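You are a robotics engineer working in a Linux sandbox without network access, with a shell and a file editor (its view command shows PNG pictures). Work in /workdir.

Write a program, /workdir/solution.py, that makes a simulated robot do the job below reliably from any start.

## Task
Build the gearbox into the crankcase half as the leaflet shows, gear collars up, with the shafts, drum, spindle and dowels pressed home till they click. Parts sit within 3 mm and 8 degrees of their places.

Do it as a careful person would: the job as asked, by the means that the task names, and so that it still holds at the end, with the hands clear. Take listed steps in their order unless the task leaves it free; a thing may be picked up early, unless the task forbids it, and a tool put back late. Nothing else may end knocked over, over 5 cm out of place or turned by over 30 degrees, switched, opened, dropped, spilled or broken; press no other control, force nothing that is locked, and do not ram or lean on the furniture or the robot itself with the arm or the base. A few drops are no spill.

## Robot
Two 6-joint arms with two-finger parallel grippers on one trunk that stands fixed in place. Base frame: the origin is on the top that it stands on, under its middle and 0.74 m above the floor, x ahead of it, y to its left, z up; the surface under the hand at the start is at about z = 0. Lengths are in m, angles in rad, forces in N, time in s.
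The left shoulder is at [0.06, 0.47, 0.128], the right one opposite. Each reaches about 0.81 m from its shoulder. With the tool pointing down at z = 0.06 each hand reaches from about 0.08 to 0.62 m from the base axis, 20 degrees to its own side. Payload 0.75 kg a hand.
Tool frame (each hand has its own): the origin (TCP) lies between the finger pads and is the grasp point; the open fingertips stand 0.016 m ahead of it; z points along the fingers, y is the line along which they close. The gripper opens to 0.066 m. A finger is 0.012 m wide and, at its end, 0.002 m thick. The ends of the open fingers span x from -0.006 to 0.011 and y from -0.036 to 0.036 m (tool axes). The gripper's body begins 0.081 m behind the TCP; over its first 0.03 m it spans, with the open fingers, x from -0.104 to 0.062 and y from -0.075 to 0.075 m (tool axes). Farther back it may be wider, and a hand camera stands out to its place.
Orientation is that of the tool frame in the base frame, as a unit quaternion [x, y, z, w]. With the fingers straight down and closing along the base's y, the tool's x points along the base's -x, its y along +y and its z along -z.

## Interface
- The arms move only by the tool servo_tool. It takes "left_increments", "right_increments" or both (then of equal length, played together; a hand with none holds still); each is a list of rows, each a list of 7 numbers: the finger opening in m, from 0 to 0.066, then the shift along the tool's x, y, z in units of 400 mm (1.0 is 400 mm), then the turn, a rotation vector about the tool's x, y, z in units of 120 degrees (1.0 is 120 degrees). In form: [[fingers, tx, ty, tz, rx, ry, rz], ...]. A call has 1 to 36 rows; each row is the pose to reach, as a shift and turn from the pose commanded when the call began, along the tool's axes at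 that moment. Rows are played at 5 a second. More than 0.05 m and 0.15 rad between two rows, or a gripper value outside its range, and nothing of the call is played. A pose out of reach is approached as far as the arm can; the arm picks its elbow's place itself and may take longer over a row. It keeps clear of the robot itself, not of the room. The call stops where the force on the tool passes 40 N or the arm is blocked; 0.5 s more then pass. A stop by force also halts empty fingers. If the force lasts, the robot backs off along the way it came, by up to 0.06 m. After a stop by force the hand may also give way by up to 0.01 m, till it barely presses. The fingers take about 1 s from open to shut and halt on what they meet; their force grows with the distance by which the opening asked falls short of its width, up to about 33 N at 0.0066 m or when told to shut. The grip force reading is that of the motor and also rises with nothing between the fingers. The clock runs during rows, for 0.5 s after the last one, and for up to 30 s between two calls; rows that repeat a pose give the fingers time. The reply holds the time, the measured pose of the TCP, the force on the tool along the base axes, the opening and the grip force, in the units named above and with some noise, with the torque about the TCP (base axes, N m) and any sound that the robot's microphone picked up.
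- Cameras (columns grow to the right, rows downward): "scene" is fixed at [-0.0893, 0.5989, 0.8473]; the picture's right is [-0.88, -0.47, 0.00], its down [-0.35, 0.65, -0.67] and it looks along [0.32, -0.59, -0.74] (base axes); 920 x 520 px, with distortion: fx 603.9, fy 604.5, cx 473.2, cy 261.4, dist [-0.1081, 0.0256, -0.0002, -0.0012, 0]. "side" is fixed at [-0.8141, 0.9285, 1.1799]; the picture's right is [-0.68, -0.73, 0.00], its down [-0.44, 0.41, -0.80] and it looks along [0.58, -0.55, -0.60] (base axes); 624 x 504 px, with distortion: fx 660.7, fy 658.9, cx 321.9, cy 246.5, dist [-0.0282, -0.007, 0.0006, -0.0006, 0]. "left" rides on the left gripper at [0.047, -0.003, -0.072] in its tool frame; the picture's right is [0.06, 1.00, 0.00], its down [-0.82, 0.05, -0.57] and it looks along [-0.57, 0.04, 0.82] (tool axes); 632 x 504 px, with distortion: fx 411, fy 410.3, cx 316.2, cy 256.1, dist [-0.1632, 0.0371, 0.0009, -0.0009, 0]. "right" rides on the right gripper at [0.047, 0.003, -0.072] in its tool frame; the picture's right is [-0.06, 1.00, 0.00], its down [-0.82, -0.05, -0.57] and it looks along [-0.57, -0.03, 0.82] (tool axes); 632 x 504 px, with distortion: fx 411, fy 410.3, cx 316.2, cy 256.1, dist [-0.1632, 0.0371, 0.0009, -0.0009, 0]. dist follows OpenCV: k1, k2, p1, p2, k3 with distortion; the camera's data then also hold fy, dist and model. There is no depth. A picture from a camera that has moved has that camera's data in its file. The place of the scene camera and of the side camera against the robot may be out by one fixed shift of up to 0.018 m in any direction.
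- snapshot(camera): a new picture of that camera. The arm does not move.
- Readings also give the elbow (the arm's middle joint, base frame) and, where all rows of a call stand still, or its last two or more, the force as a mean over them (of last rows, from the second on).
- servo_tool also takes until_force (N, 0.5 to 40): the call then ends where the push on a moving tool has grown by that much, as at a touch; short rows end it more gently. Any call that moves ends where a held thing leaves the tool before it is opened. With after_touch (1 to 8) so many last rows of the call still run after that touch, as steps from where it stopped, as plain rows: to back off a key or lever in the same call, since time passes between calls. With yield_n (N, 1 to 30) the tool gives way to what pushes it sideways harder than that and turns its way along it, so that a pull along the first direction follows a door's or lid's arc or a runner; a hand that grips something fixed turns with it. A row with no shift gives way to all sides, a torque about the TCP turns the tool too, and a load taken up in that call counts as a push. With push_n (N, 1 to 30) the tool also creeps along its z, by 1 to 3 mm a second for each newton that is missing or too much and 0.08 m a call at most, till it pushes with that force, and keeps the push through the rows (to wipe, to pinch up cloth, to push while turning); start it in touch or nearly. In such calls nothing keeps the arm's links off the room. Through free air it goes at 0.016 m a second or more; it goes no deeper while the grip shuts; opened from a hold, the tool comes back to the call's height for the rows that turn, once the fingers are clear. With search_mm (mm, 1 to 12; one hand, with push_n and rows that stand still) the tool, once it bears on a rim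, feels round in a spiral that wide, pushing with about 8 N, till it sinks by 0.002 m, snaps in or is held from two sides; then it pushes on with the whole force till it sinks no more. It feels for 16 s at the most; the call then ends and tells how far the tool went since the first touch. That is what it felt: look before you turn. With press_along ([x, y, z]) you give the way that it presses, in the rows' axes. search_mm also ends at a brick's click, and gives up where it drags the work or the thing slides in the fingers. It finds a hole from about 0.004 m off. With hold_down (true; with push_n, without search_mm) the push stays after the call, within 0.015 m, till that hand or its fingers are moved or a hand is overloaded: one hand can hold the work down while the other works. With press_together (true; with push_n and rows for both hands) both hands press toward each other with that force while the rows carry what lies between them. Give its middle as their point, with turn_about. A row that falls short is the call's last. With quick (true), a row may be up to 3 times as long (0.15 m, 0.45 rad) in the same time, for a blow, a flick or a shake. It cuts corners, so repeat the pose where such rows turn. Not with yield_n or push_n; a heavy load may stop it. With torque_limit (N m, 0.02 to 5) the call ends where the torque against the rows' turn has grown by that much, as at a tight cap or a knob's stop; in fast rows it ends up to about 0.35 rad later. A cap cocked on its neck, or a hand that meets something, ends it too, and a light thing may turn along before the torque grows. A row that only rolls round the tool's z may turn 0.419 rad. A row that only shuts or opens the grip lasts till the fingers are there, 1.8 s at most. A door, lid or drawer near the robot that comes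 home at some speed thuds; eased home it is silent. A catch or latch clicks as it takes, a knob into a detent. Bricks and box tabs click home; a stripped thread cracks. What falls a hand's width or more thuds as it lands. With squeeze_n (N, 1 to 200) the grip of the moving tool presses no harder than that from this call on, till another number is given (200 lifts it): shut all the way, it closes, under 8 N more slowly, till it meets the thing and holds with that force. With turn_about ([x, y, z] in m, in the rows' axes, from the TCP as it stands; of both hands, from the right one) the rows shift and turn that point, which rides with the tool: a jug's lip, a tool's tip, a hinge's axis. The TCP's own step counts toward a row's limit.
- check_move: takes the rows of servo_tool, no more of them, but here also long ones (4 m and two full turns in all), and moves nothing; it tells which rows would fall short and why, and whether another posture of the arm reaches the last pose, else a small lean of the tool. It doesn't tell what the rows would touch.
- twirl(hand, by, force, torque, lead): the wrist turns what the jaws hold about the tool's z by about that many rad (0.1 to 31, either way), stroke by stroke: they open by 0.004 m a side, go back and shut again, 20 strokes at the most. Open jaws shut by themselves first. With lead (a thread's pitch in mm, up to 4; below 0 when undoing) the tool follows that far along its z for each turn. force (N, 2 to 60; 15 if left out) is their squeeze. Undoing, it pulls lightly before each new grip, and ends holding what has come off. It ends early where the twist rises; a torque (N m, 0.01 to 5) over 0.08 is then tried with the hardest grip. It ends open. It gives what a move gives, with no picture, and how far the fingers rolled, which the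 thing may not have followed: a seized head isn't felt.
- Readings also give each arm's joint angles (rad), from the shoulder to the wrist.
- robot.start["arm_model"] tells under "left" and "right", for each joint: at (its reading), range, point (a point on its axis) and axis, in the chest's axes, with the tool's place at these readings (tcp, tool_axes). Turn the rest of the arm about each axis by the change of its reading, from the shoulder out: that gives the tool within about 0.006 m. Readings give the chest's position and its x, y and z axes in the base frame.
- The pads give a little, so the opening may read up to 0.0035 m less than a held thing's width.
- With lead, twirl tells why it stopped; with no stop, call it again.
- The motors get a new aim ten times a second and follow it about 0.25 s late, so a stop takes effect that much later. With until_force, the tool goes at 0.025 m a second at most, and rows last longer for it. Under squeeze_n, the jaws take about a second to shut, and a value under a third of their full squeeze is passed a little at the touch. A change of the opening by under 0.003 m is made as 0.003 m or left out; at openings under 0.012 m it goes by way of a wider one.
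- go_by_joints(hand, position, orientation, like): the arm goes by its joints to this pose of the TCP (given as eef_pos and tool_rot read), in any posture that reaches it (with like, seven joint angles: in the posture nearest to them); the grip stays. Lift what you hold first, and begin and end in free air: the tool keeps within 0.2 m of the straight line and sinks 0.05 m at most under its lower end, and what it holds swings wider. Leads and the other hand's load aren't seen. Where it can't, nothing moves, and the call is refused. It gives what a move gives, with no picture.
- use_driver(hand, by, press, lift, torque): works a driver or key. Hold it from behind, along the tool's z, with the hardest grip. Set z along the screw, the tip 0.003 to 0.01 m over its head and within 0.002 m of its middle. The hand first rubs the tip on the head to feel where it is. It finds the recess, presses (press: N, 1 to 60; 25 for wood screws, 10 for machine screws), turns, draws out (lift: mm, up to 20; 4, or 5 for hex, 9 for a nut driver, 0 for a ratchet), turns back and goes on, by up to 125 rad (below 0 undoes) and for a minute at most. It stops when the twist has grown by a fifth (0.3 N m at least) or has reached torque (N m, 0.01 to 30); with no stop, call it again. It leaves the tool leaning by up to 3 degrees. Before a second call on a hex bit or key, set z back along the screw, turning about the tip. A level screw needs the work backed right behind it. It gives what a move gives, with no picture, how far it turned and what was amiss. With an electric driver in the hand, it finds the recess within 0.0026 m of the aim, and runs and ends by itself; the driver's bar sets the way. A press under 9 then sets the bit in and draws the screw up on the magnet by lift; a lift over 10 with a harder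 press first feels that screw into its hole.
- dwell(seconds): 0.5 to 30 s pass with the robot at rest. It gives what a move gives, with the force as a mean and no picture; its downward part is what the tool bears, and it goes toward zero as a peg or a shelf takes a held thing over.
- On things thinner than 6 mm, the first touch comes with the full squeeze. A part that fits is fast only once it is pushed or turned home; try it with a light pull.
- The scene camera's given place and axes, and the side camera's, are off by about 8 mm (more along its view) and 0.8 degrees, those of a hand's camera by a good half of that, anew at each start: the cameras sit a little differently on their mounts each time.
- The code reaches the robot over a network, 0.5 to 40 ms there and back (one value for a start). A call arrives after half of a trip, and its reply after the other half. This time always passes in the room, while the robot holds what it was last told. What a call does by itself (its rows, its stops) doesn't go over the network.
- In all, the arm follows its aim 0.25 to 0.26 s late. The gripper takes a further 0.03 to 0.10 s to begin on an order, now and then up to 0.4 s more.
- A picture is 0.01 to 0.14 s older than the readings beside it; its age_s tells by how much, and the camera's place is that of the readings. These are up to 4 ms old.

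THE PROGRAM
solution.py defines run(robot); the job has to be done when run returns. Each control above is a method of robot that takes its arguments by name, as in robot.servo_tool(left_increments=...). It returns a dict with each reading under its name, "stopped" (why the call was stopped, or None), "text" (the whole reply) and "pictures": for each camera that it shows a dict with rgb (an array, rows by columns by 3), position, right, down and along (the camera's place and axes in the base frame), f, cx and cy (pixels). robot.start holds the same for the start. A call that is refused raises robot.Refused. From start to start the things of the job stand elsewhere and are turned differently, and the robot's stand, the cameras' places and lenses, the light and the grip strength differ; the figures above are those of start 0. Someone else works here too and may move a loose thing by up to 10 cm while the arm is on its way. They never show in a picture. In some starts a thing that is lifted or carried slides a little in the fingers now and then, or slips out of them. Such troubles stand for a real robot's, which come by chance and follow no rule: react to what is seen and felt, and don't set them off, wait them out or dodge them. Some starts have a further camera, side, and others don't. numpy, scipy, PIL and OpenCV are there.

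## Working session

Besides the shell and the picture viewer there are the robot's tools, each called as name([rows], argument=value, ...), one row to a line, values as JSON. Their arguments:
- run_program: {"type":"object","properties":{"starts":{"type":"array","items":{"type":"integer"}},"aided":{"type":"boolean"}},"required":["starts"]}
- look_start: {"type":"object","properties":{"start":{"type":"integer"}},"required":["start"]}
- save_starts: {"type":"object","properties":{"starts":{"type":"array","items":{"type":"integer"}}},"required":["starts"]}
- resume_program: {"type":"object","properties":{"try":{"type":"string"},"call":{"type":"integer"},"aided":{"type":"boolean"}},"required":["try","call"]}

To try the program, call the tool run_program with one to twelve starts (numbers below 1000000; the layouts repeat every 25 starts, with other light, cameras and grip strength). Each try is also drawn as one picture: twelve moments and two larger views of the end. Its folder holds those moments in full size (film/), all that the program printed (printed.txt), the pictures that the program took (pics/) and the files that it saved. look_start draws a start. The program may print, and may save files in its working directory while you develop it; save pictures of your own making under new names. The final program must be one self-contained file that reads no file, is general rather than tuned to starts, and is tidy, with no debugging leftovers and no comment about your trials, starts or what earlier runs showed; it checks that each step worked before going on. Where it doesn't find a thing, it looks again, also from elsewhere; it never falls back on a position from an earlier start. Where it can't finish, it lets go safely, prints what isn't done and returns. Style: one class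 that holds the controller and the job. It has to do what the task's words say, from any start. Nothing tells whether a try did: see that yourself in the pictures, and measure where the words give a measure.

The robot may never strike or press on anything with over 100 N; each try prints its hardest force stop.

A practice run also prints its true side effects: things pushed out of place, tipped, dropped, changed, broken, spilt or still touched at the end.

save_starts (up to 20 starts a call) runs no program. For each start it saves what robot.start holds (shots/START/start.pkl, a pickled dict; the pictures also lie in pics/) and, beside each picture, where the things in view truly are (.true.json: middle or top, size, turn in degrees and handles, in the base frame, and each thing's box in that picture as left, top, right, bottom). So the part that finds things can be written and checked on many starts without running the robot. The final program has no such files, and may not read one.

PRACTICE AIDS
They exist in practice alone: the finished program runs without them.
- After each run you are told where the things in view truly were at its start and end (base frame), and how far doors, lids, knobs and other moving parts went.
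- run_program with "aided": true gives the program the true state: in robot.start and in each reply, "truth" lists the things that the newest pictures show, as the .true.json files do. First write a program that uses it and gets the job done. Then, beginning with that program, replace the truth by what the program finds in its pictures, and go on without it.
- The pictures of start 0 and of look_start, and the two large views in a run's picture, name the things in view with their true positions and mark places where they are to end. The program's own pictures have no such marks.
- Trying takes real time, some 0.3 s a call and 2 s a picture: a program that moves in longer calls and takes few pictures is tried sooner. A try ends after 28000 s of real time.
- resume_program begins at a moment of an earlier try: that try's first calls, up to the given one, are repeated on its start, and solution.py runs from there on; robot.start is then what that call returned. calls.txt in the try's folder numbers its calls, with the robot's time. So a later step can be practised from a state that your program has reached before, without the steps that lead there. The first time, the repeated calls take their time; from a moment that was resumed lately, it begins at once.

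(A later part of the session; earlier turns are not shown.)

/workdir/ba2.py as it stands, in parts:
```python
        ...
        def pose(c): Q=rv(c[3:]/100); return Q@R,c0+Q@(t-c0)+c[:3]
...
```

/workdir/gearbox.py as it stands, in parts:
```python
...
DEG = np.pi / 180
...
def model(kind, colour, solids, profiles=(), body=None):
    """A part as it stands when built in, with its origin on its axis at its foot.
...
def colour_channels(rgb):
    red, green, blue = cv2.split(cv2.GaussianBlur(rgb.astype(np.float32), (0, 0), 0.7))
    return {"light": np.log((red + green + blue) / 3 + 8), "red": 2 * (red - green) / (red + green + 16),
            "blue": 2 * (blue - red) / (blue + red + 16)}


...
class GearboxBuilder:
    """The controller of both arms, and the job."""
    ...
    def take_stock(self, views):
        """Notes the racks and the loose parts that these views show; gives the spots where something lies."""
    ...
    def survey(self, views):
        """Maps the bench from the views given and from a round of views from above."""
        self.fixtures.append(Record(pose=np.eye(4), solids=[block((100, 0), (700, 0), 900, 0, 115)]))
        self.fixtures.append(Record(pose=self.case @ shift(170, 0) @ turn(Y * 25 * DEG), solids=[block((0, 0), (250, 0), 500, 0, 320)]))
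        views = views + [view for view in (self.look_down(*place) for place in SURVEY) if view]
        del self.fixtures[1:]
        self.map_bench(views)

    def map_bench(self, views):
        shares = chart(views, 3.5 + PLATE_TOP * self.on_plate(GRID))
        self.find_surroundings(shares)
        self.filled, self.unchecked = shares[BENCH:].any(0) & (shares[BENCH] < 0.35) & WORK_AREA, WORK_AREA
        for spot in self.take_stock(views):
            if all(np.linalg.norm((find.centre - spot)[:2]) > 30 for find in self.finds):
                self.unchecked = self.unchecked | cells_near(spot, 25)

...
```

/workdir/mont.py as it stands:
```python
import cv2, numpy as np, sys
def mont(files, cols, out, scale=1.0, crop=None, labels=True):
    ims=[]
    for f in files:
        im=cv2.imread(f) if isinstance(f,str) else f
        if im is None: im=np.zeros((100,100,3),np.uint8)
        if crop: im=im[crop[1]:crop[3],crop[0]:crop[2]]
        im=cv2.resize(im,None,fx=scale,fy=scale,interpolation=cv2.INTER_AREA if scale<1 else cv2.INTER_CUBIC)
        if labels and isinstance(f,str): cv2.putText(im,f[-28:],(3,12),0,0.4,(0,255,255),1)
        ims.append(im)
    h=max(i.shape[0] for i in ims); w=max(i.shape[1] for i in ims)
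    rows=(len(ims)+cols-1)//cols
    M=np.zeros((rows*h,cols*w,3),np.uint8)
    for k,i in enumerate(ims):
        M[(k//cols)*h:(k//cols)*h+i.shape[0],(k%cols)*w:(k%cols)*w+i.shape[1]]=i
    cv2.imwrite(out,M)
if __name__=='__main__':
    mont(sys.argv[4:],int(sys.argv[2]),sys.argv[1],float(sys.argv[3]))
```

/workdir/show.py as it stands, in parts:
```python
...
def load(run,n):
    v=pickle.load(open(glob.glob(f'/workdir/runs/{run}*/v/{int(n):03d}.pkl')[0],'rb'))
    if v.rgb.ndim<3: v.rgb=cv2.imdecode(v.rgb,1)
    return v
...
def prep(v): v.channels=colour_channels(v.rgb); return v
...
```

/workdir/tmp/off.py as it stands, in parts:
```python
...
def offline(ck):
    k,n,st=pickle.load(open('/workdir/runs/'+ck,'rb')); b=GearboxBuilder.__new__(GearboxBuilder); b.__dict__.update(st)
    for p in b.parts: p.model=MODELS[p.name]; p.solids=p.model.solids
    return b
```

```bash
cd /workdir && sed -n 1300,1745p gearbox.py
```

```text
                           else sum(score for _, score, _ in self.slot_fits(views, rack, way)))
                if before and np.linalg.norm((pose - before.pose)[:3, 3]) > 6:
                    self.finds = [find for find in self.finds if self.ground[cells_of(find.centre)] < RACK_TOP - 2]
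                self.racks[index] = Record(pose=pose, solids=board + rack.ribs)
        for index, rack in self.racks.items():
            for name, score, pose in self.slot_fits(views, RACKS[index], rack.pose):
                self.note({name: (score, pose)})
        self.ground = relief([Record(pose=self.case, solids=CASE[:1]), *self.racks.values()])

    def resting_freedom(self, shape, pose, reach):
        """How a resting part may differ from its pose; on uneven ground it may also be tilted."""
        points = carry(pose, shape.skin)
        under = np.array([self.ground[cells_of(points + 3 * way)] for way in (X, Y, -X, -Y)])
        propped = np.ptp(under) > 3 and (pose[2, 2] < 0.995 or shape.kind in ("gear", "fork"))
        return freedoms(pose, shift(*carry(pose, shape.middle)), (reach, reach, 3 * propped), (5 * propped, 5 * propped, 5))

    def identify(self, views, spot, names):
        """What may lie near a spot: for the likeliest of the parts named, a score and a pose."""
        views = best_views(views, spot, 36, 3)
        floor, guesses, readings = shift(*spot[:2], np.median(self.ground[cells_near(spot, 8)])), [], {}
        colours = tints_at(views[0], floor[:3, 3] + GRID[:16, :16] - GRID[8, 8])
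        for name in names:
            shape = MODELS[name]
            if np.mean(colours == shape.colour) > 0.08:
                guesses.append((*max((match_silhouette(views[0], shape, floor @ pose, 45 if shape.kind == "shaft" else 20) for pose in resting_poses(shape)),
                                     key=lambda match: match[0]), name))
        for fit, guess, name in sorted(guesses, key=lambda guess: -guess[0])[:3]:
            shape = MODELS[name]
            for pose in look_alikes(shape, guess) if fit > 0.25 else ():
                for reach in (10, 4):
                    centre = shift(*carry(pose, shape.middle) * [1, 1, 0])
                    fit, pose = match_silhouette(views[0], shape, settled(shape, centre @ levelled(shape, pose), self.ground), reach)
                open_views = [view for view in views if match_silhouette(view, shape, pose, 8)[0] > 0.75 * fit] or views
                pose, found = fit_part(open_views, shape, pose, self.resting_freedom(shape, pose, max(1.5, shape.height / 20)))
                score = found + np.mean([match_silhouette(view, shape, pose, 1)[0] for view in open_views])
                score += 0.7 * teeth_fit(open_views, shape, pose) - 0.55 if shape.kind == "gear" and shape.colour == STEEL else 0
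                if score > readings.get(name, (0,))[0] and found > 0.25 and not self.in_case(shape, pose):
                    readings[name] = score, drum_by_grooves(open_views, pose) if shape.kind == "drum" else pose
        return readings

    def note(self, readings):
        """Keeps what may lie at a place, unless it is doubtful or something surer is noted there."""
        for name, centre in self.mistakes:
            if name in readings and np.linalg.norm(carry(readings[name][1], MODELS[name].middle) - centre) < 12:
                readings[name] = readings[name][0] - 0.45, readings[name][1]
        readings = {name: reading for name, reading in readings.items() if reading[0] > self.least_score}
        if not readings:
            return None
        name, (score, pose) = max(readings.items(), key=lambda item: item[1][0])
        find = Record(readings=readings, score=score, centre=carry(pose, MODELS[name].middle),
                      reach=min(np.ptp(MODELS[name].skin, axis=0)[:2].max(), 30))
        rivals = [other for other in self.finds if np.linalg.norm(other.centre - find.centre) < (other.reach + find.reach) / 2.3]
        if all(other.score < score for other in rivals):
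            self.finds = [other for other in self.finds if not any(other is rival for rival in rivals)] + [find]
        return find

    def remember(self, part, pose):
        """Notes where a part is known to be."""
        self.finds = [find for find in self.finds if find is not part.find]
        part.find, part.built = self.note({part.name: (9.0, pose)}), False
        self.share_out()

    def share_out(self):
        """Gives each part that isn't built in the find that suits it best, or none."""
        parts = [part for part in self.parts if not part.built and part is not self.held]
        scores = np.array([[find.readings.get(part.name, (0,))[0] + 0.001 * (find is part.find) for find in self.finds]
                           + [0.01] * len(parts) for part in parts])
        for part, column in zip(parts, linear_sum_assignment(scores, maximize=True)[1] if parts else ()):
            part.find = self.finds[column] if column < len(self.finds) else None
            part.pose = part.find.readings[part.name][1] if part.find else None
        known = [*self.fixtures, *self.racks.values(), *(part for part in self.parts if part.pose is not None)]
        strange = cv2.blur(np.float32(self.filled & ~widened(relief(known) > 0, 22)), (8, 8))[::8, ::8] > 0.4
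        self.clutter = [Record(pose=np.eye(4), solids=[disc(11, 0, 40, x, y) for x, y, _ in GRID[::8, ::8][strange]])] * bool(strange.any())

    def take_stock(self, views):
        """Notes the racks and the loose parts that these views show; gives the spots where something lies."""
        self.find_racks(views)
        shares, on_rack = chart(views, 3.5 + self.ground), widened(self.ground > PLATE_TOP + 4, 5)
        seen = shares[BENCH:].any(0)
        clear, bare = ~widened(~seen, 14), shares[BENCH] + shares[RED] * self.on_plate(GRID, 3) + shares[BROWN] * on_rack
        self.filled, self.unchecked = self.filled & (bare < 0.5), self.unchecked & ~clear
        self.finds = [find for find in self.finds if find.centre[2] > 20 or bare[cells_near(find.centre, 12)].mean() < 0.9]
        self.share_out()
        fixed = widened(relief([*self.fixtures[:1], Record(pose=self.case, solids=CASE[1:]), *self.fixtures[2:]]) > 0, 5)
        density = cv2.GaussianBlur(np.float32((1 - bare) * (seen & ~fixed)), (0, 0), 3)
        peaks = (density == cv2.dilate(density, np.ones((11, 11)))) & (density > 0.27) & clear & WORK_AREA
        loose = [part for part in self.parts if not part.built and (part.pose is None or part.pose[2, 2] < 0.7 or part.pose[2, 3] < 3)]
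        spots = []
        for spot in GRID[peaks][np.argsort(-density[peaks])]:
            names = {part.name for part in loose if part.fallen or not on_rack[cells_of(spot)]}
            if names and all(np.linalg.norm(spot - other) > 16 for other in spots):
                spots.append(spot)
                self.note(self.identify(views, spot, sorted(names)))
        self.share_out()
        return spots

    def survey(self, views):
        """Maps the bench from the views given and from a round of views from above."""
        self.fixtures.append(Record(pose=np.eye(4), solids=[block((100, 0), (700, 0), 900, 0, 115)]))
        self.fixtures.append(Record(pose=self.case @ shift(170, 0) @ turn(Y * 25 * DEG), solids=[block((0, 0), (250, 0), 500, 0, 320)]))
        views = views + [view for view in (self.look_down(*place) for place in SURVEY) if view]
        del self.fixtures[1:]
        self.map_bench(views)

    def map_bench(self, views):
        shares = chart(views, 3.5 + PLATE_TOP * self.on_plate(GRID))
        self.find_surroundings(shares)
        self.filled, self.unchecked = shares[BENCH:].any(0) & (shares[BENCH] < 0.35) & WORK_AREA, WORK_AREA
        for spot in self.take_stock(views):
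            if all(np.linalg.norm((find.centre - spot)[:2]) > 30 for find in self.finds):
                self.unchecked = self.unchecked | cells_near(spot, 25)

    def search(self, missing, near):
        """Looks over the unchecked places, those near a point first, and then anew over the whole bench."""
        for distance, self.least_score in ((250, 0.85), (290, 0.78), (220, 0.7)):
            while missing():
                self.unchecked = self.unchecked & (relief(self.fixtures[:1] + self.fixtures[2:]) == 0)
                interest = cv2.GaussianBlur(np.float32(self.unchecked), (0, 0), 14)
                interest *= self.unchecked / (1 + (np.linalg.norm(GRID - near, axis=-1) / 200) ** 2)
                if interest.max() < 0.004:
                    break
                place = GRID[np.unravel_index(interest.argmax(), interest.shape)]
                self.unchecked = self.unchecked & ~cells_near(place, 35)
                view = self.look_down(*place[:2], distance)
                if view:
                    self.take_stock([view])
            if not missing():
                return True
            self.unchecked, self.mistakes = WORK_AREA, self.mistakes[-1:]
        return False

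    # ------------------------------------------------------------ handling

    def forget(self, part, mistaken=False):
        """Gives up a part's place, so that it is looked for around there."""
        self.finds = [find for find in self.finds if find is not part.find]
        self.mistakes += [(part.name, carry(part.pose, part.model.middle))] * mistaken
        self.last_seen = carry(part.pose, part.model.middle) * [1, 1, 0]
        part.built = part.ends_known = False
        self.unchecked = self.unchecked | (cells_near(self.last_seen, 130) & WORK_AREA)
        self.share_out()

    def refit_resting(self, view, part, reach):
        """Measures anew where a part rests; gives how far off that was, or inf if it isn't there."""
        shape, before = part.model, part.pose
        freedom = np.r_[self.resting_freedom(shape, before, reach), freedoms(before, np.eye(4), (0, 0, 1.0), (0, 0, 0))]
        pose, found = fit_part([view], shape, before, freedom)
        if found < 0.25:
            return np.inf
        part.pose = pose
        part.find.readings = {part.name: (2.0, pose)}
        return np.linalg.norm(carry(pose, shape.middle) - carry(before, shape.middle))

    def refit_held(self, view, part):
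        """Measures anew how a part sits in the fingers, and looks farther afield if it has slid."""
        before, pads, fits = view.tool @ inverse(part.grip), view.tool @ shift(z=10), []
        for slack in (1, 4):
            freedom = freedoms(before, pads, (1.2 * slack, 0.4, 1.2 * slack), (0.5, 3 * slack, 0.5))
            pose, found = fit_part([view], part.model, before, freedom)
            slid = np.linalg.norm(carry(pose @ inverse(before), pads[:3, 3]) - pads[:3, 3])
            fits.append((found - 0.01 * (slack + slid), found, pose))
            if found > 0.8 * part.clarity:
                break
        _, part.clarity, pose = max(fits, key=lambda fit: fit[0])
        if part.clarity > 0.22:
            part.grip = inverse(pose) @ view.tool
        return part.clarity > 0.22

    def drift(self, view, place):
        """How far a place in the case lies, by this picture, from where the calibration has it."""
        assembly = Record(body=[solid for solid in CASE if solid[5] > 0 and solid[7] != 54], profiles=list(CASE_RINGS))
        for part in self.parts:
            if part.built:
                x, y, z = carry(inverse(self.case), part.pose[:3, 3])
                assembly.body += [disc(radius, bottom + z, top + z, x, y) for *_, radius, bottom, top in part.solids if radius]
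                assembly.profiles += [(line + (x, y), top + z, top + z) for line, bottom, top in part.model.profiles if bottom == top]
        hidden = finger_mask(view).astype(np.uint8)
        for points in self.held.model.corners if self.held else ():
            hull = project(view, carry(view.tool @ inverse(self.held.grip), points * [1.15, 1.15, 1]))
            cv2.fillConvexPoly(hidden, cv2.convexHull(hull.astype(np.int32)), 1)
        view = Record(**{**vars(view), "edges": np.where(hidden, 0, edge_field(view)), "hidden": hidden > 0})
        pose, found = fit_part([view], assembly, self.case, freedoms(self.case, shift(*place), (1.0, 1.0, 0.6), (0.12, 0.12, 0.15)))
        return (carry(pose @ inverse(self.case), place) - place) * (found > 0.25)

    def pick(self, part, plan):
        """Takes a part and lifts it clear; tells whether it is in the fingers."""
        hand, pads, part.pose = plan.hand, Z * 10, plan.pose
        guided = self.in_case(part.model, part.pose)
        self.make_way(hand)
        self.opening[hand] = plan.opening if guided else max(plan.opening, 50)
        self.mishaps.append((hand, part.pose @ plan.grip))
        if not self.travel(hand, shift(z=42) @ part.pose @ plan.grip):
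            return False
        moved = self.refit_resting(self.look(hand), part, 1.0 if guided else 3.5)
        if moved < np.inf or guided:
            self.glide(hand, shift(z=17) @ part.pose @ plan.grip)
            moved = self.refit_resting(self.look(hand), part, 1.0 if guided else 1.5)
        self.opening[hand] = plan.opening
        if (moved < 4 or guided) and not self.close_in(hand, pads, carry(part.pose @ plan.grip, pads) - Z * plan.sink, 0.7, 1.2):
            self.set_fingers(hand, 0)
        if not -4 < self.width(hand) - plan.width < 2:
            self.set_fingers(hand, plan.opening)
            self.glide(hand, shift(z=40) @ self.tool(hand))
            if moved == np.inf or not guided:
                self.forget(part, mistaken=True)
            return False
        self.mishaps.pop()
        x, _, z = carry(inverse(part.pose @ plan.grip) @ self.tool(hand), pads) - pads
        part.hand, part.grip, part.width, part.clarity = hand, plan.grip @ shift(x, 0, z), self.width(hand), 0.5
        self.held, self.finds = part, [find for find in self.finds if find is not part.find]
        self.glide(hand, shift(z=25) @ self.tool(hand), 6)
        self.refit_held(self.look(hand), part)
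        return True

    def let_go(self, part, pose):
        """Opens the fingers on a part that is to end at this pose, and draws them off it."""
        hand = part.hand
        self.set_fingers(hand, min(66, part.width + 8))
        part.pose, self.held = pose, None
        self.glide(hand, shift(z=22) @ self.tool(hand))

    def rise(self, hand, height):
        """Raises the fingertips to a height, if they are below it."""
        lowest = carry(self.tool(hand), hand_skin(self.width(hand)))[:, 2].min()
        if lowest < height - 2:
            self.glide(hand, within_reach(hand, shift(z=height - lowest) @ self.tool(hand)), 16)

    def lay_down(self, part, pose):
        """Sets the held part down where it rests at this pose."""
        hand, middle = part.hand, part.model.middle
        self.travel(hand, shift(z=25) @ pose @ part.grip)
        self.refit_held(self.look(hand), part)
        self.glide(hand, shift(z=14) @ pose @ part.grip, 5)
        point, place = carry(inverse(part.grip), middle), carry(pose, middle)
        self.touch_down(hand, point, place + Z * max(0.0, RACK_TOP - pose[2, 3]) * (part.model.kind == "shaft"))
        self.lower(hand, point, place[2] - 0.5, 3)
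        self.lean_on(hand, point, 0)
        self.let_go(part, pose)
        self.rise(hand, pose[2, 3] + part.model.height + 30)
        self.remember(part, pose)

    def feel_in(self, part, foot, mouth):
        """Leans on the held part, harder and harder, until it sinks into an opening; tells whether it did."""
        least, forces = ENTRY[part.model.kind]
        place = carry(self.tool(part.hand), foot)
        for force in forces + forces[-1:] * 3:
            before, place = place, self.lean_on(part.hand, foot, force)
            if np.hypot(*(place - mouth)[:2]) > 7 or self.reading["stopped"]:
                break
            if place[2] < mouth[2] - least:
                return True
            if force == forces[-1] and place[2] > before[2] - 0.4:
                break
        return False

    def ease_down(self, part, foot, bottom):
        """Lowers a part that has entered, swinging a fork till its prongs clear the collar; gives how much too high it stays."""
        hand = part.hand
        for swing in (0, 2, -4, 6, -8, 10, -12) if part.model.kind == "fork" else (0,):
            if swing:
                pivot = shift(*carry(self.tool(hand), foot))
                self.glide(hand, shift(z=1.5) @ pivot @ turn(Z * swing * DEG) @ inverse(pivot) @ self.tool(hand), 3, touching=True)
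            excess = self.lower(hand, foot, bottom, ENTRY[part.model.kind][1][1]) - bottom
            self.lean_on(hand, foot, 0)
            if excess < 2.2:
                break
        return max(0.0, excess)

    def hover(self, part, pose):
        """Holds a part at a pose, as the camera confirms it; gives the last picture."""
        for _ in range(3):
            self.glide(part.hand, pose @ part.grip, 5)
            view = self.look(part.hand)
            seen = self.refit_held(view, part)
            miss = twist_of(inverse(pose) @ view.tool @ inverse(part.grip))
            if seen and np.linalg.norm(miss[:3]) < 5 and np.linalg.norm(miss[3:]) < 2.5 * DEG:
                break
            pose = shift(z=3) @ pose
        return view

    def insert(self, part, goal):
        """Brings the held part over its place and feels it in; gives the pose that it is to end in, or None."""
        hand, release, limit = part.hand, None, 0.0
        for _ in range(12):
            if release is None or self.release_cost(part, part, goal, release) > limit:
                cost, release = self.best_release(part, part, goal)
                if cost > 90:
                    break
                mouth, misses, limit = shift(z=goal.entry - release[2, 3]) @ release, [], cost + 10
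                if not self.travel(hand, shift(z=35) @ mouth @ part.grip):
                    break
                self.refit_held(self.look(hand), part)
            view = self.hover(part, shift(z=15) @ mouth)
            foot, place = inverse(part.grip)[:3, 3], mouth[:3, 3] + self.drift(view, mouth[:3, 3])
            aim = place + likeliest_offset(misses, unit(place - view.camera[:3, 3]))
            misses.append(self.touch_down(hand, foot, aim) - place)
            if self.feel_in(part, foot, place):
                part.drop = self.ease_down(part, foot, place[2] + release[2, 3] - goal.entry) + release[2, 3] - goal.pose[2, 3]
                if part.drop < 5 or part.model.kind not in ("shaft", "drum"):
                    return shift(z=goal.pose[2, 3] - release[2, 3]) @ release
            self.glide(hand, shift(z=place[2] + 22 - self.lean_on(hand, foot, 0)[2]) @ self.tool(hand), 6)
        return None

    def bear_down(self, hand, point):
        """Presses down with a point of the tool, harder and harder, until there is a click; tells whether there was."""
        start, clicked = carry(self.tool(hand), point), False
        for force in (6, 12, 17, 21, 25):
            travel = self.lean_on(hand, point, force) - start
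            clicked = "heard: snap" in self.reading["text"]
            if (clicked or self.reading["stopped"] or self.reading[hand + "_wrist_force"][2] > 31
                    or np.hypot(travel[0], travel[1]) > 5 or travel[2] < -10):
                break
        self.lean_on(hand, point, 0)
        return clicked

    def press_home(self, part):
        """Presses on a part's top with the shut fingertips; tells whether it clicked, and whether it was there at all."""
        top, tip = carry(part.pose, Z * (part.model.height + 2)), np.array([2.5, 0, 16])
        stances = [(hand, shift(*top) @ pointing_down(heading * DEG, lean * DEG) @ shift(*-tip))
                   for lean in (0, 8, -8, 15, -15, 25) for heading in range(0, 360, 15) for hand in SIDE]
        hand, stance = min(stances, key=lambda option: self.stance_cost(*option, (0,), 30, part) + 2 * (option[0] != part.hand))
        self.make_way(hand)
        self.opening[hand], touched = 0, False
        for _ in range(3):
            self.travel(hand, shift(z=20) @ stance)
            aim = top + self.drift(self.look(hand), top)
            self.touch_down(hand, tip, aim)
            touched = touched or self.lean_on(hand, tip, 4)[2] > aim[2] - 5
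            clicked = self.bear_down(hand, tip)
            bore = carry(self.tool(hand), tip) - aim
            self.rise(hand, top[2] + 30)
            if clicked or np.hypot(bore[0], bore[1]) < 2.5 and abs(bore[2]) < 4:
                break
        self.rise(hand, 145)
        return clicked, touched

    def find_on_post(self, view, part):
        """Where a picture shows a part, at its place or hung up above it; None if it doesn't."""
        seat, fits = shift(*self.drift(view, part.pose[:3, 3])) @ part.pose, []
        for height in np.arange(0, part.drop + 5, 3):
            pose = shift(z=height) @ seat
            fits.append(fit_part([view], part.model, pose, freedoms(pose, pose, (0.3, 0.3, 0.8), (0.5 + height / 3,) * 2 + (3,))))
            if fits[0][1] > 0.4:
                break
        pose, found = max(fits[0], *((pose, found - 0.08) for pose, found in fits), key=lambda fit: fit[1])
        return part.pose @ inverse(seat) @ pose if found > 0.22 else None

    # ------------------------------------------------------------ the job

    def put_back(self, part):
        """Sets the held part down where it came from or, if that was in the case, on a free place."""
        places = [part.pose]
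        if self.in_case(part.model, part.pose):
            rest = levelled(part.model, part.pose)
            places = [shift(*place) @ turn(Z * angle * DEG) @ rest for place in self.free_places(part.pose)[:10]
                      for angle in range(0, 360, 30)]
        self.lay_down(part, min(places, key=lambda pose: self.stance_cost(part.hand, pose @ part.grip, (part.width + 8,), 40, part)))

    def secure(self, part, view, felt_in):
        """Makes sure that a part which has left the fingers at its place is home, or else notes where it is."""
        seat, pressed, seen = part.pose, part.model.kind in PRESSED, view and self.find_on_post(view, part)
        self.rise(part.hand, 145)
        if seen is None and not (felt_in and pressed):
            view = self.look_down(*seat[:2, 3], 260)
            seen = view and self.find_on_post(view, part)
        if seen is None and felt_in and (pressed or part.drop < 2.5):
            seen = seat
        if seen is not None and pressed:
            part.built, touched = self.press_home(part)
            seen = (end_for_end(part.model, seat) if part.model.kind == "dowel" else seat) if touched else None
        elif seen is not None:
            part.built = seen[2, 3] < seat[2, 3] + 2.5
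        if not part.built and seen is None:
            self.forget(part)
        elif not part.built:
            part.ends_known = True
            self.remember(part, seen)

    def deliver(self, part, goal):
        """Brings the held part to its goal in the case."""
        hand, seat = part.hand, self.insert(part, goal)
        if seat is None:
            self.put_back(part)
            return
        part.built = part.model.kind in ("shaft", "drum") and self.bear_down(hand, inverse(part.grip)[:3, 3])
        self.let_go(part, seat)
        if not part.built:
            self.secure(part, self.look(hand), felt_in=True)
        self.rise(hand, 145)

    def recover(self):
        """Frees the hand from which a part has slipped, and sees where to look for the part."""
        part, self.held = self.held, None
        hand, tool, seat = part.hand, self.tool(part.hand), self.case @ part.stage.seat
        part.pose, part.fallen = tool @ inverse(part.grip), True
        if self.width(hand) > 1.5:
            self.held, part.width = part, 0.0
            drop = shift(*self.free_places(tool)[0]) @ shift(*-part.pose[:3, 3]) @ tool
            self.travel(hand, shift(z=40) @ drop)
            self.lower(hand, Z * 16, 3, 1)
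            self.let_go(part, self.tool(hand) @ inverse(part.grip))
        self.rise(hand, 145)
        if np.linalg.norm((part.pose - seat)[:2, 3]) < 20:
            part.pose, part.drop = seat, (part.stage.entry - seat[2, 3]) * (part.model.kind not in PRESSED)
            self.secure(part, None, felt_in=False)
        else:
            self.forget(part)

    def build_in(self, part):
        """Does one stage of the leaflet; tells whether it is done."""
        for _ in range(14):
            if part.built or not self.search(lambda: part.pose is None, self.last_seen):
                break
            plan = self.plan_stage(part)
            try:
                if plan.cost == np.inf:
                    self.forget(part, mistaken=True)
                elif not self.pick(part, plan):
                    continue
                elif plan.goal.entry is None:
                    self.lay_down(part, plan.goal.pose)
                else:
                    self.deliver(part, plan.goal)
            except InterruptedError:
                self.recover()
        return part.built

    def run(self):
        try:
            self.survey(self.calibrate())
            self.search(lambda: any(part.pose is None for part in self.parts), self.case[:3, 3] * [1, 1, 0])
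            for part in self.parts:
                if not self.build_in(part):
                    break
        except (self.robot.Refused, ValueError) as trouble:
            print("Stopped:", trouble)
            if self.held:
                self.recover()
        for hand in SIDE:
            self.park(hand)
        missing = [part.name for part in self.parts if not part.built]
        print("Not built in: " + ", ".join(missing) if missing else "The gearbox is built.")


def run(robot):
    GearboxBuilder(robot).run()
```

```bash
cd /workdir && cat exp.py solution.py tmp/devwrap.py sh.sh lg.sh ed.py tmp/off.py; cat taps.py | head -60
```

```text
from gearbox import *
from harness import *
import gearbox
def hl(T):
    h=np.arctan2(-T[0,1],T[1,1]); return round(h/DEG),round(np.arctan2(T[0,2]*np.cos(h)+T[1,2]*np.sin(h),-T[2,2])/DEG)
FIT=[]; _fit=gearbox.fit_part
def _f(*a,**k):
    r=_fit(*a,**k); FIT.append((a[2],*r)); del FIT[:-3]; return r
gearbox.fit_part=_f
DROPS={}
class Exp(GearboxBuilder):
    def log(s,*a): s.robot.log(*a)
    def keep(s,view,tag,part,before,after,extra=''):
        v=Record(**{k:x for k,x in vars(view).items() if k not in('channels','edges','hidden','tints')}); v.tag=tag; v.n=s.robot.n; v.name=part.name; v.expect=before; v.fitted=after
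        v.rgb=cv2.imencode('.jpg',v.rgb,[1,97])[1]
        c=carry(after,part.model.middle); d=twist_of(inverse(view.tool)@after@inverse(before)@view.tool); msg=''
        ts=[t for t in s.robot.truth or [] if t['name']==part.name]
        if ts:
            t=min(ts,key=lambda t:np.linalg.norm(1000*np.array(t['centre'])-c)); msg='truth-fit %s tilt %s yaw %.0f'%(1000*np.array(t['centre'])-c,t['tilt'],t['yaw'])
        s.log('  ',tag,'moved',after[:3,3]-before[:3,3],'rot',d[3:]/DEG,'tilt %.1f'%(np.arccos(after[2,2].clip(-1,1))/DEG),'found %.2f'%FIT[-1][2],msg,extra)
        os.makedirs('v',exist_ok=True); pickle.dump(v,open('v/%03d.pkl'%v.n,'wb'))
    def refit_resting(s,v,p,*a):
        b=p.pose; r=super().refit_resting(v,p,*a); s.keep(v,'rest',p,b,p.pose,'MISSING'*int(r==np.inf)); return r
    def refit_held(s,v,p):
        g=p.grip; r=super().refit_held(v,p); s.keep(v,'held',p,v.tool@inverse(g),v.tool@inverse(p.grip),'w %.1f'%v.width); return r
    def find_on_post(s,v,p):
        r=super().find_on_post(v,p); s.keep(v,'seat',p,*FIT[-1][:2],'drop %.1f -> '%p.drop+('NOT SEEN' if r is None else 'up %.1f'%(r[2,3]-p.pose[2,3]))); return r
    def touch_down(s,h,pt,place):
        s.aim=place; r=super().touch_down(h,pt,place); s.log('   TAP from',r-place,'to',carry(s.tool(h),pt)-place,'q2 %.2f'%s.joints(h)[2]); return r
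    def lean_on(s,h,pt,f):
        r=super().lean_on(h,pt,f)
        if f: s.log('     lean',f,r-getattr(s,'aim',0),'F',np.round(s.reading.get(h+'_mean force',s.reading[h+'_wrist_force'])))
        return r
    def lower(s,h,pt,bottom,f):
        n=s.robot.n; r=super().lower(h,pt,bottom,f); s.log('   lower',s.robot.n-n,'to %.1f'%bottom,'got %.1f'%r); return r
    def recover(s):
        s.log('SLIPPED',s.held.name,'width',s.width(s.held.hand),'at',s.tool(s.held.hand)[:3,3]); super().recover()
    def forget(s,p,**k):
        s.log('FORGET',p.name); super().forget(p,**k)
    def build_in(s,part):
        k=[p is part for p in s.parts].index(True); checkpoint(s,k); s.k=k; r=super().build_in(part); s.log('STAGE',k,part.name,'done' if r else 'FAILED'); return r
    def pick(s,part,plan):
        r=super().pick(part,plan)
        if r and DROPS.get(s.k):
            h=DROPS[s.k].pop(); s.glide(part.hand,within_reach(part.hand,shift(z=h-25)@s.tool(part.hand)),16); s.log('FORCED DROP from',h)
            s.set_fingers(part.hand,min(66,part.width+14)); s.set_fingers(part.hand,0); raise InterruptedError()
        return r
    def drift(s,v,p):
        r=super().drift(v,p); s.log('   drift',r,'%.2f'%FIT[-1][2]); return r
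    def plan_stage(s,part):
        t=time.time(); p=super().plan_stage(part)
        s.log('plan',part.name,carry(part.pose,part.model.middle),'axis',part.pose[:3,2],'cost %.1f'%p.cost,*([p.hand,hl(p.pose@p.grip),'to',p.goal.pose[:3,3]] if p.cost<np.inf else []),'%.0fs'%(time.time()-t)); return p
    def look_down(s,x,y,*a):
        v=super().look_down(x,y,*a)
        if a:
            s.log('look_down',x,y,*a,v and v.hand,'missing',[p.name for p in s.parts if p.pose is None])
            if v:
                os.makedirs('v',exist_ok=True); w=Record(**{k:x for k,x in vars(v).items() if k!='channels'},tag='search',n=s.robot.n); w.rgb=cv2.imencode('.jpg',v.rgb,[1,97])[1]; pickle.dump(w,open('v/%03d.pkl'%w.n,'wb'))
        return v
    def map_bench(s,views):
        pickle.dump(([Record(**{k:x for k,x in vars(v).items() if k!='channels'}) for v in views],s.case,s.offsets,s.mount),open('survey.pkl','wb')); super().map_bench(views)
    def close_in(s,h,pt,place,*a,**k):
        n=s.robot.n; r=super().close_in(h,pt,place,*a,**k); e=carry(s.tool(h),pt)-place
        if not a[1:] or a[1]!=2.0: s.log('   close_in',s.robot.n-n,'->',e)
        return r
    def set_fingers(s,h,o):
        T=s.tool(h); super().set_fingers(h,o); s.log('   fingers %.0f -> %.1f'%(o,s.width(h)),'tool moved',s.tool(h)[:3,3]-T[:3,3])
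def checkpoint(b,k):
    pickle.dump((k,b.robot.n,state(b)),open('ck%02d.pkl'%k,'wb')); b.log('== checkpoint',k)
def boot(robot,cls,ck=None):
    if ck:
        k,n,st=pickle.load(open('/workdir/runs/'+ck,'rb')); b=cls(Proxy(robot,n)); b.__dict__.update(st)
        for p in b.parts: p.model=MODELS[p.name]; p.solids=p.model.solids; p.stage=p.__dict__.get('stage')
        return b,k
    return cls(Proxy(robot)),None

def main(robot,ck=None,stages=None,cls=Exp):
    b,k=boot(robot,cls,ck)
    try:
        if k is None and stages is None: return b.run()
        if k is None:
            b.survey(b.calibrate()); b.log('case',b.case[:3,3])
            b.search(lambda: any(p.pose is None for p in b.parts),b.case[:3,3]*[1,1,0])
        for k in stages or range(k,len(STAGES)):
            if not b.build_in(b.parts[k]):
                print('FAILED',k,STAGES[k].name)
                if not DROPS: break
    except Exception:
        b.log(traceback.format_exc()); print(traceback.format_exc()[-600:])
import sys; sys.path.insert(0,'/workdir')
from exp import *
import random
class T(Exp):
    def secure(s,part,view,felt_in):
        if part.model.kind=='washer' and felt_in: part.built=True; part.pose=shift(z=-55)@part.pose; return
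        super().secure(part,view,felt_in)
    def search(s,missing,near):
        n=s.robot.n; r=super().search(lambda: missing() and s.robot.n<n+24,near); return r and not missing()
def run(robot):
    for k in (0,1,11,12,13,14,16): DROPS[k]=[random.choice([50,90,120,140])]
    main(robot,stages=[0,1,11,12,13,14,16],cls=T)
import sys; sys.path.insert(0,'/workdir')
from exp import *
def run(robot): main(robot)
#!/bin/bash
# sh.sh RUN START [from] [lines]: short log
W=${W:-150} /workdir/lg.sh $1 $2 ${3:-0} 100000 | grep -v "lean \|drift\|TAP\|lower \|snap$" | sed 's/the commanded pose is now.*//; s/^\[\([0-9]*\) [0-9]*s\] */\1 /' | head -${4:-80}
#!/bin/bash
# lg.sh RUN START [from] [lines]
awk -v f=${3:-0} '{n=substr($1,2)+0} n>=f' /workdir/runs/$1_start$2/log.txt | grep -v "close_in\|checkpoint\|fingers [1-9]\|stops so far: [0-9]*, the hardest at [0-9]* N$" | cut -c1-${W:-135} | head -${4:-80}
"""Dev: small editing helpers."""
class Ed:
    def __init__(s,f='/workdir/gearbox.py'): s.f=f; s.s=open(f).read()
    def rep(s,a,b,n=1):
        assert s.s.count(a)>=1,'missing: '+a
        assert n==0 or s.s.count(a)==1,'ambiguous: '+a
        s.s=s.s.replace(a,b)
    def between(s,a,b,new):
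        i=s.s.index(a); j=s.s.index(b,i) if b else len(s.s); s.s=s.s[:i]+new+s.s[j:]
    def save(s): compile(s.s,s.f,'exec'); open(s.f,'w').write(s.s)
import sys,pickle,glob,time; sys.path.insert(0,'/workdir')
from gearbox import *
import numpy as np; np.set_printoptions(precision=1,suppress=True,linewidth=170)
def hl(T):
    h=np.arctan2(-T[0,1],T[1,1]); return round(h/DEG),round(np.arctan2(T[0,2]*np.cos(h)+T[1,2]*np.sin(h),-T[2,2])/DEG)
def offline(ck):
    k,n,st=pickle.load(open('/workdir/runs/'+ck,'rb')); b=GearboxBuilder.__new__(GearboxBuilder); b.__dict__.update(st)
    for p in b.parts: p.model=MODELS[p.name]; p.solids=p.model.solids
    return b
"""Dev: taps per insertion. usage: taps.py RUNPREFIX...   (p=fingertip presses, F forget, S slipped, ! force stop)"""
import sys,glob,re
short={'mainshaft':'MS','countershaft':'CS','kick spindle':'SP','shift drum':'DR','kick pinion':'PI','oil strainer':'ST','case dowel':'DO','shift fork':'FK','thrust washer':'W'}
for r in sys.argv[1:]:
    for f in sorted(glob.glob(f'/workdir/runs/{r}*/log.txt')):
        out=[]; cur=None; looks=0; last=''
        for l in open(f):
            m=re.search(r'\] plan (.*?) \[',l); last=l
            if 'look_down' in l: looks+=1
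            if m:
                if looks>2: out.append(['L',looks,'',0])
                looks=0; cur=[short.get(m.group(1),'g'),0,'',0]; out.append(cur)
            elif cur is not None:
                if 'TAP from' in l:
                    if cur[3]: cur[2]+='p'
                    else: cur[1]+=1
                if re.search(r'fingers [1-9]',l) and cur[1]: cur[3]=1
                if 'FORGET' in l: cur[2]+='F'
                if 'SLIPPED' in l: cur[2]+='S'
                if re.search(r'<servo_tool> (?!None)',l): cur[2]+='!'
                if 'STAGE' in l: cur[2]+='.' if 'done' in l else ' FAILED'
                if 'Traceback' in l: cur[2]+=' CRASH'
        print(f.split('/')[-2],' '.join(f'{a}{b}{c}' for a,b,c,_ in out),'L%d'%looks,last.split(']')[0])
```

```bash
cd /workdir && W=220 ./sh.sh 041 106 40 40; ls runs/041_start106 runs/041_start106/v | head -70 | tr '\n' ' '; cat show.py ov.py
```

```text
62 case [326.9   2.9   0. ]
64 look_down 400.0 -16.0 250 right missing ['kick pinion']
66 look_down 254.0 -58.0 250 right missing ['countershaft', 'mainshaft', 'thrust washer', 'thrust washer', 'kick spindle', 'kick pinion', 'oil strainer']
69 look_down 316.0 130.0 250 left missing ['countershaft', 'mainshaft', 'thrust washer', 'thrust washer', 'kick spindle', 'kick pinion', 'oil strainer']
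71 look_down 404.0 70.0 250 left missing ['mainshaft', 'thrust washer', 'thrust washer', 'oil strainer']
73 look_down 254.0 454.0 250 left missing ['mainshaft', 'thrust washer', 'thrust washer', 'oil strainer']
75 look_down 610.0 488.0 250 left missing ['mainshaft', 'thrust washer', 'thrust washer', 'oil strainer']
79 look_down 36.0 -330.0 250 right missing ['mainshaft', 'thrust washer', 'thrust washer', 'oil strainer']
83 look_down 712.0 280.0 250 left missing ['mainshaft', 'thrust washer', 'thrust washer', 'oil strainer']
88 look_down 714.0 -218.0 250 right missing ['mainshaft', 'thrust washer', 'thrust washer', 'oil strainer']
88 plan countershaft [431.9 309.7  50. ] axis [0. 0. 1.] cost 2.9 left (60, 20) to [326.8 -37.1  28.5] 1s
92 rest moved [-4.1  3.6  0.1] rot [-0.  -0.  -0.1] tilt 0.0 found 0.63  
94 rest moved [ 0.6 -0.2  0.5] rot [-0.  -0.  -0.1] tilt 0.0 found 0.62  
99 fingers 0 -> 13.8 tool moved [-0.1  0.3 -0.7]
101 held moved [-0.4 -0.4  0.4] rot [ 0.3 -0.  -0.1] tilt 0.4 found 0.67  w 13.8
102 FORCED DROP from 120
104 fingers 0 -> 0.0 tool moved [0.3 0.4 1.8]
104 SLIPPED countershaft width 0.0 at [425.2 313.6 180.8]
104 FORGET countershaft
106 look_down 424.0 312.0 250 left missing ['countershaft', 'mainshaft', 'thrust washer', 'thrust washer', 'oil strainer']
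108 look_down 430.0 218.0 250 left missing ['countershaft', 'thrust washer', 'thrust washer', 'oil strainer']
108 plan countershaft [427.  311.6  50. ] axis [0. 0. 1.] cost 2.9 left (70, 20) to [326.8 -37.1  28.5] 1s
110 rest moved [-1.8  1.9  0.6] rot [-0.2 -0.  -0.5] tilt 0.0 found 0.63  
112 rest moved [ 0.8  0.2 -0. ] rot [-0. -0. -0.] tilt 0.0 found 0.58  
116 fingers 0 -> 13.8 tool moved [-0.1 -0.2 -0.9]
118 held moved [-0.1  0.1  0. ] rot [ 0.2 -0.2 -0. ] tilt 0.7 found 0.64  w 13.8
120 held moved [ 0.1 -0.2 -0. ] rot [ 0.1 -0.2 -0. ] tilt 0.8 found 0.64  w 13.8
122 held moved [-0.2  0.3 -0. ] rot [ 0.   0.2 -0. ] tilt 0.2 found 0.62  w 13.8
134 STAGE 0 countershaft done
134 plan mainshaft [423.7 360.7  50. ] axis [0. 0. 1.] cost 2.2 left (100, 20) to [326.9   2.9  28.5] 1s
136 rest moved [-3.4  1.5  1. ] rot [-0.  -0.  -0.1] tilt 0.0 found 0.46  
138 rest moved [0.4 0.1 0.2] rot [-0.1 -0.  -0.2] tilt 0.0 found 0.46  
144 fingers 0 -> 14.0 tool moved [ 0.5 -0.3  0.2]
146 held moved [-0.2  0.7  0. ] rot [ 0.4 -0.4 -0.1] tilt 1.0 found 0.53  w 14.0
147 FORCED DROP from 140
148 <servo_tool> None | heard: thud
149 fingers 0 -> 0.0 tool moved [ 0.  -0.1  0.4]
149 SLIPPED mainshaft width 0.0 at [420.  362.8 202.3]
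149 FORGET mainshaft
151 look_down 420.0 364.0 250 left missing ['mainshaft', 'thrust washer', 'thrust washer', 'oil strainer']
runs/041_start106: calls.txt ck00.pkl ck01.pkl ck11.pkl ck12.pkl ck13.pkl ck14.pkl ck16.pkl film film.png log.txt pics printed.txt solution.py survey.pkl v  runs/041_start106/v: 064.pkl 066.pkl 069.pkl 071.pkl 073.pkl 075.pkl 079.pkl 083.pkl 088.pkl 092.pkl 094.pkl 101.pkl 106.pkl 108.pkl 110.pkl 112.pkl 118.pkl 120.pkl 122.pkl 136.pkl 138.pkl 146.pkl 151.pkl 153.pkl 155.pkl 157.pkl 165.pkl 168.pkl 170.pkl 191.pkl 193.pkl 195.pkl 197.pkl 201.pkl 206.pkl 210.pkl 213.pkl 215.pkl 217.pkl 219.pkl 222.pkl 224.pkl 226.pkl 228.pkl 230.pkl 233.pkl 236.pkl 238.pkl 244.pkl 250.pkl 252.pkl """Dev: montage of saved views. usage: show.py run n n n..."""
import sys,glob,pickle
from gearbox import *
from mont import mont
def load(run,n):
    v=pickle.load(open(glob.glob(f'/workdir/runs/{run}*/v/{int(n):03d}.pkl')[0],'rb'))
    if v.rgb.ndim<3: v.rgb=cv2.imdecode(v.rgb,1)
    return v
def bright(v): return (255*(v.rgb[...,::-1]/255.)**.75).astype(np.uint8).copy()
def overlay(v,shape,poses,size=320,scale=1.5,text=''):
    pts=[project(v,carry(T,visible_edges(v,shape,T,1.)[0])) for T in poses]
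    allp=np.concatenate(pts); c=(allp.min(0)+allp.max(0))/2 if len(allp) else np.array([316,200.])
    if len(allp): scale=min(4,size/(np.ptp(allp,axis=0).max()+30))
    M=np.array([[scale,0,size/2-c[0]*scale],[0,scale,size/2-c[1]*scale]]); im=cv2.warpAffine(bright(v),M,(size,size),flags=cv2.INTER_CUBIC)
    for p,col in zip(pts[::-1],((0,255,0),(0,0,255),(255,0,0))):
        for q in p*scale+M[:,2]: cv2.circle(im,tuple((q*16).round().astype(int)),8,col,-1,cv2.LINE_AA,4)
    cv2.putText(im,text,(3,14),0,.45,(0,255,255),1); return im
def prep(v): v.channels=colour_channels(v.rgb); return v
if __name__=='__main__':
    ims=[]
    for n in sys.argv[2:]:
        v=load(sys.argv[1],n); im=bright(v); cv2.putText(im,f'{n} {v.tag}',(3,14),0,.5,(0,255,255),1); ims.append(im)
    mont(ims,3,'/workdir/tmp/m.png')
"""Dev: overlays (red expected, green fitted). usage: ov.py run n n n..."""
from show import *
ims=[]
for n in sys.argv[2:]:
    v=prep(load(sys.argv[1],n)); ims.append(overlay(v,MODELS[v.name],[v.expect,v.fitted],400,text=f'{n} {v.tag} {v.name}'))
mont(ims,4,'/workdir/tmp/m.png')
```

```bash
cd /workdir && cat > tmp/t1.py <<'EOF'
from tmp.off import *
from show import load,prep
from mont import mont
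import gearbox
views,case,offsets,mount=pickle.load(open('runs/041_start106/survey.pkl','rb'))
for v in views: v.channels=colour_channels(v.rgb)
b=offline('041_start106/ck00.pkl')
class R: start=b.reading
b2=GearboxBuilder(R); b2.case,b2.offsets,b2.mount=case,offsets,mount
t=time.time(); b2.map_bench(views); print(time.time()-t)
def rep():
    print({i:(r.pose[:2,3],round(np.arctan2(r.pose[1,0],r.pose[0,0])/DEG)) for i,r in b2.racks.items()})
    print([(p.name[:14],None if p.pose is None else p.pose[:3,3].round().tolist()) for p in b2.parts if p.model.kind!='gear'])
rep()
for n in (64,66,69,71):
    v=prep(load('041_start106',n)); b2.take_stock([v]); print(n); rep()
EOF
python -m tmp.t1; python show.py 041_start106 64 66 69 71 73 106
```

```text
Traceback (most recent call last):
  File "/workdir/tmp/t1.py", line 8, in <module>
    class R: start=b.reading
  File "/workdir/tmp/t1.py", line 8, in R
    class R: start=b.reading
                   ^^^^^^^^^
AttributeError: 'GearboxBuilder' object has no attribute 'reading'. Did you mean: 'seatings'?
```

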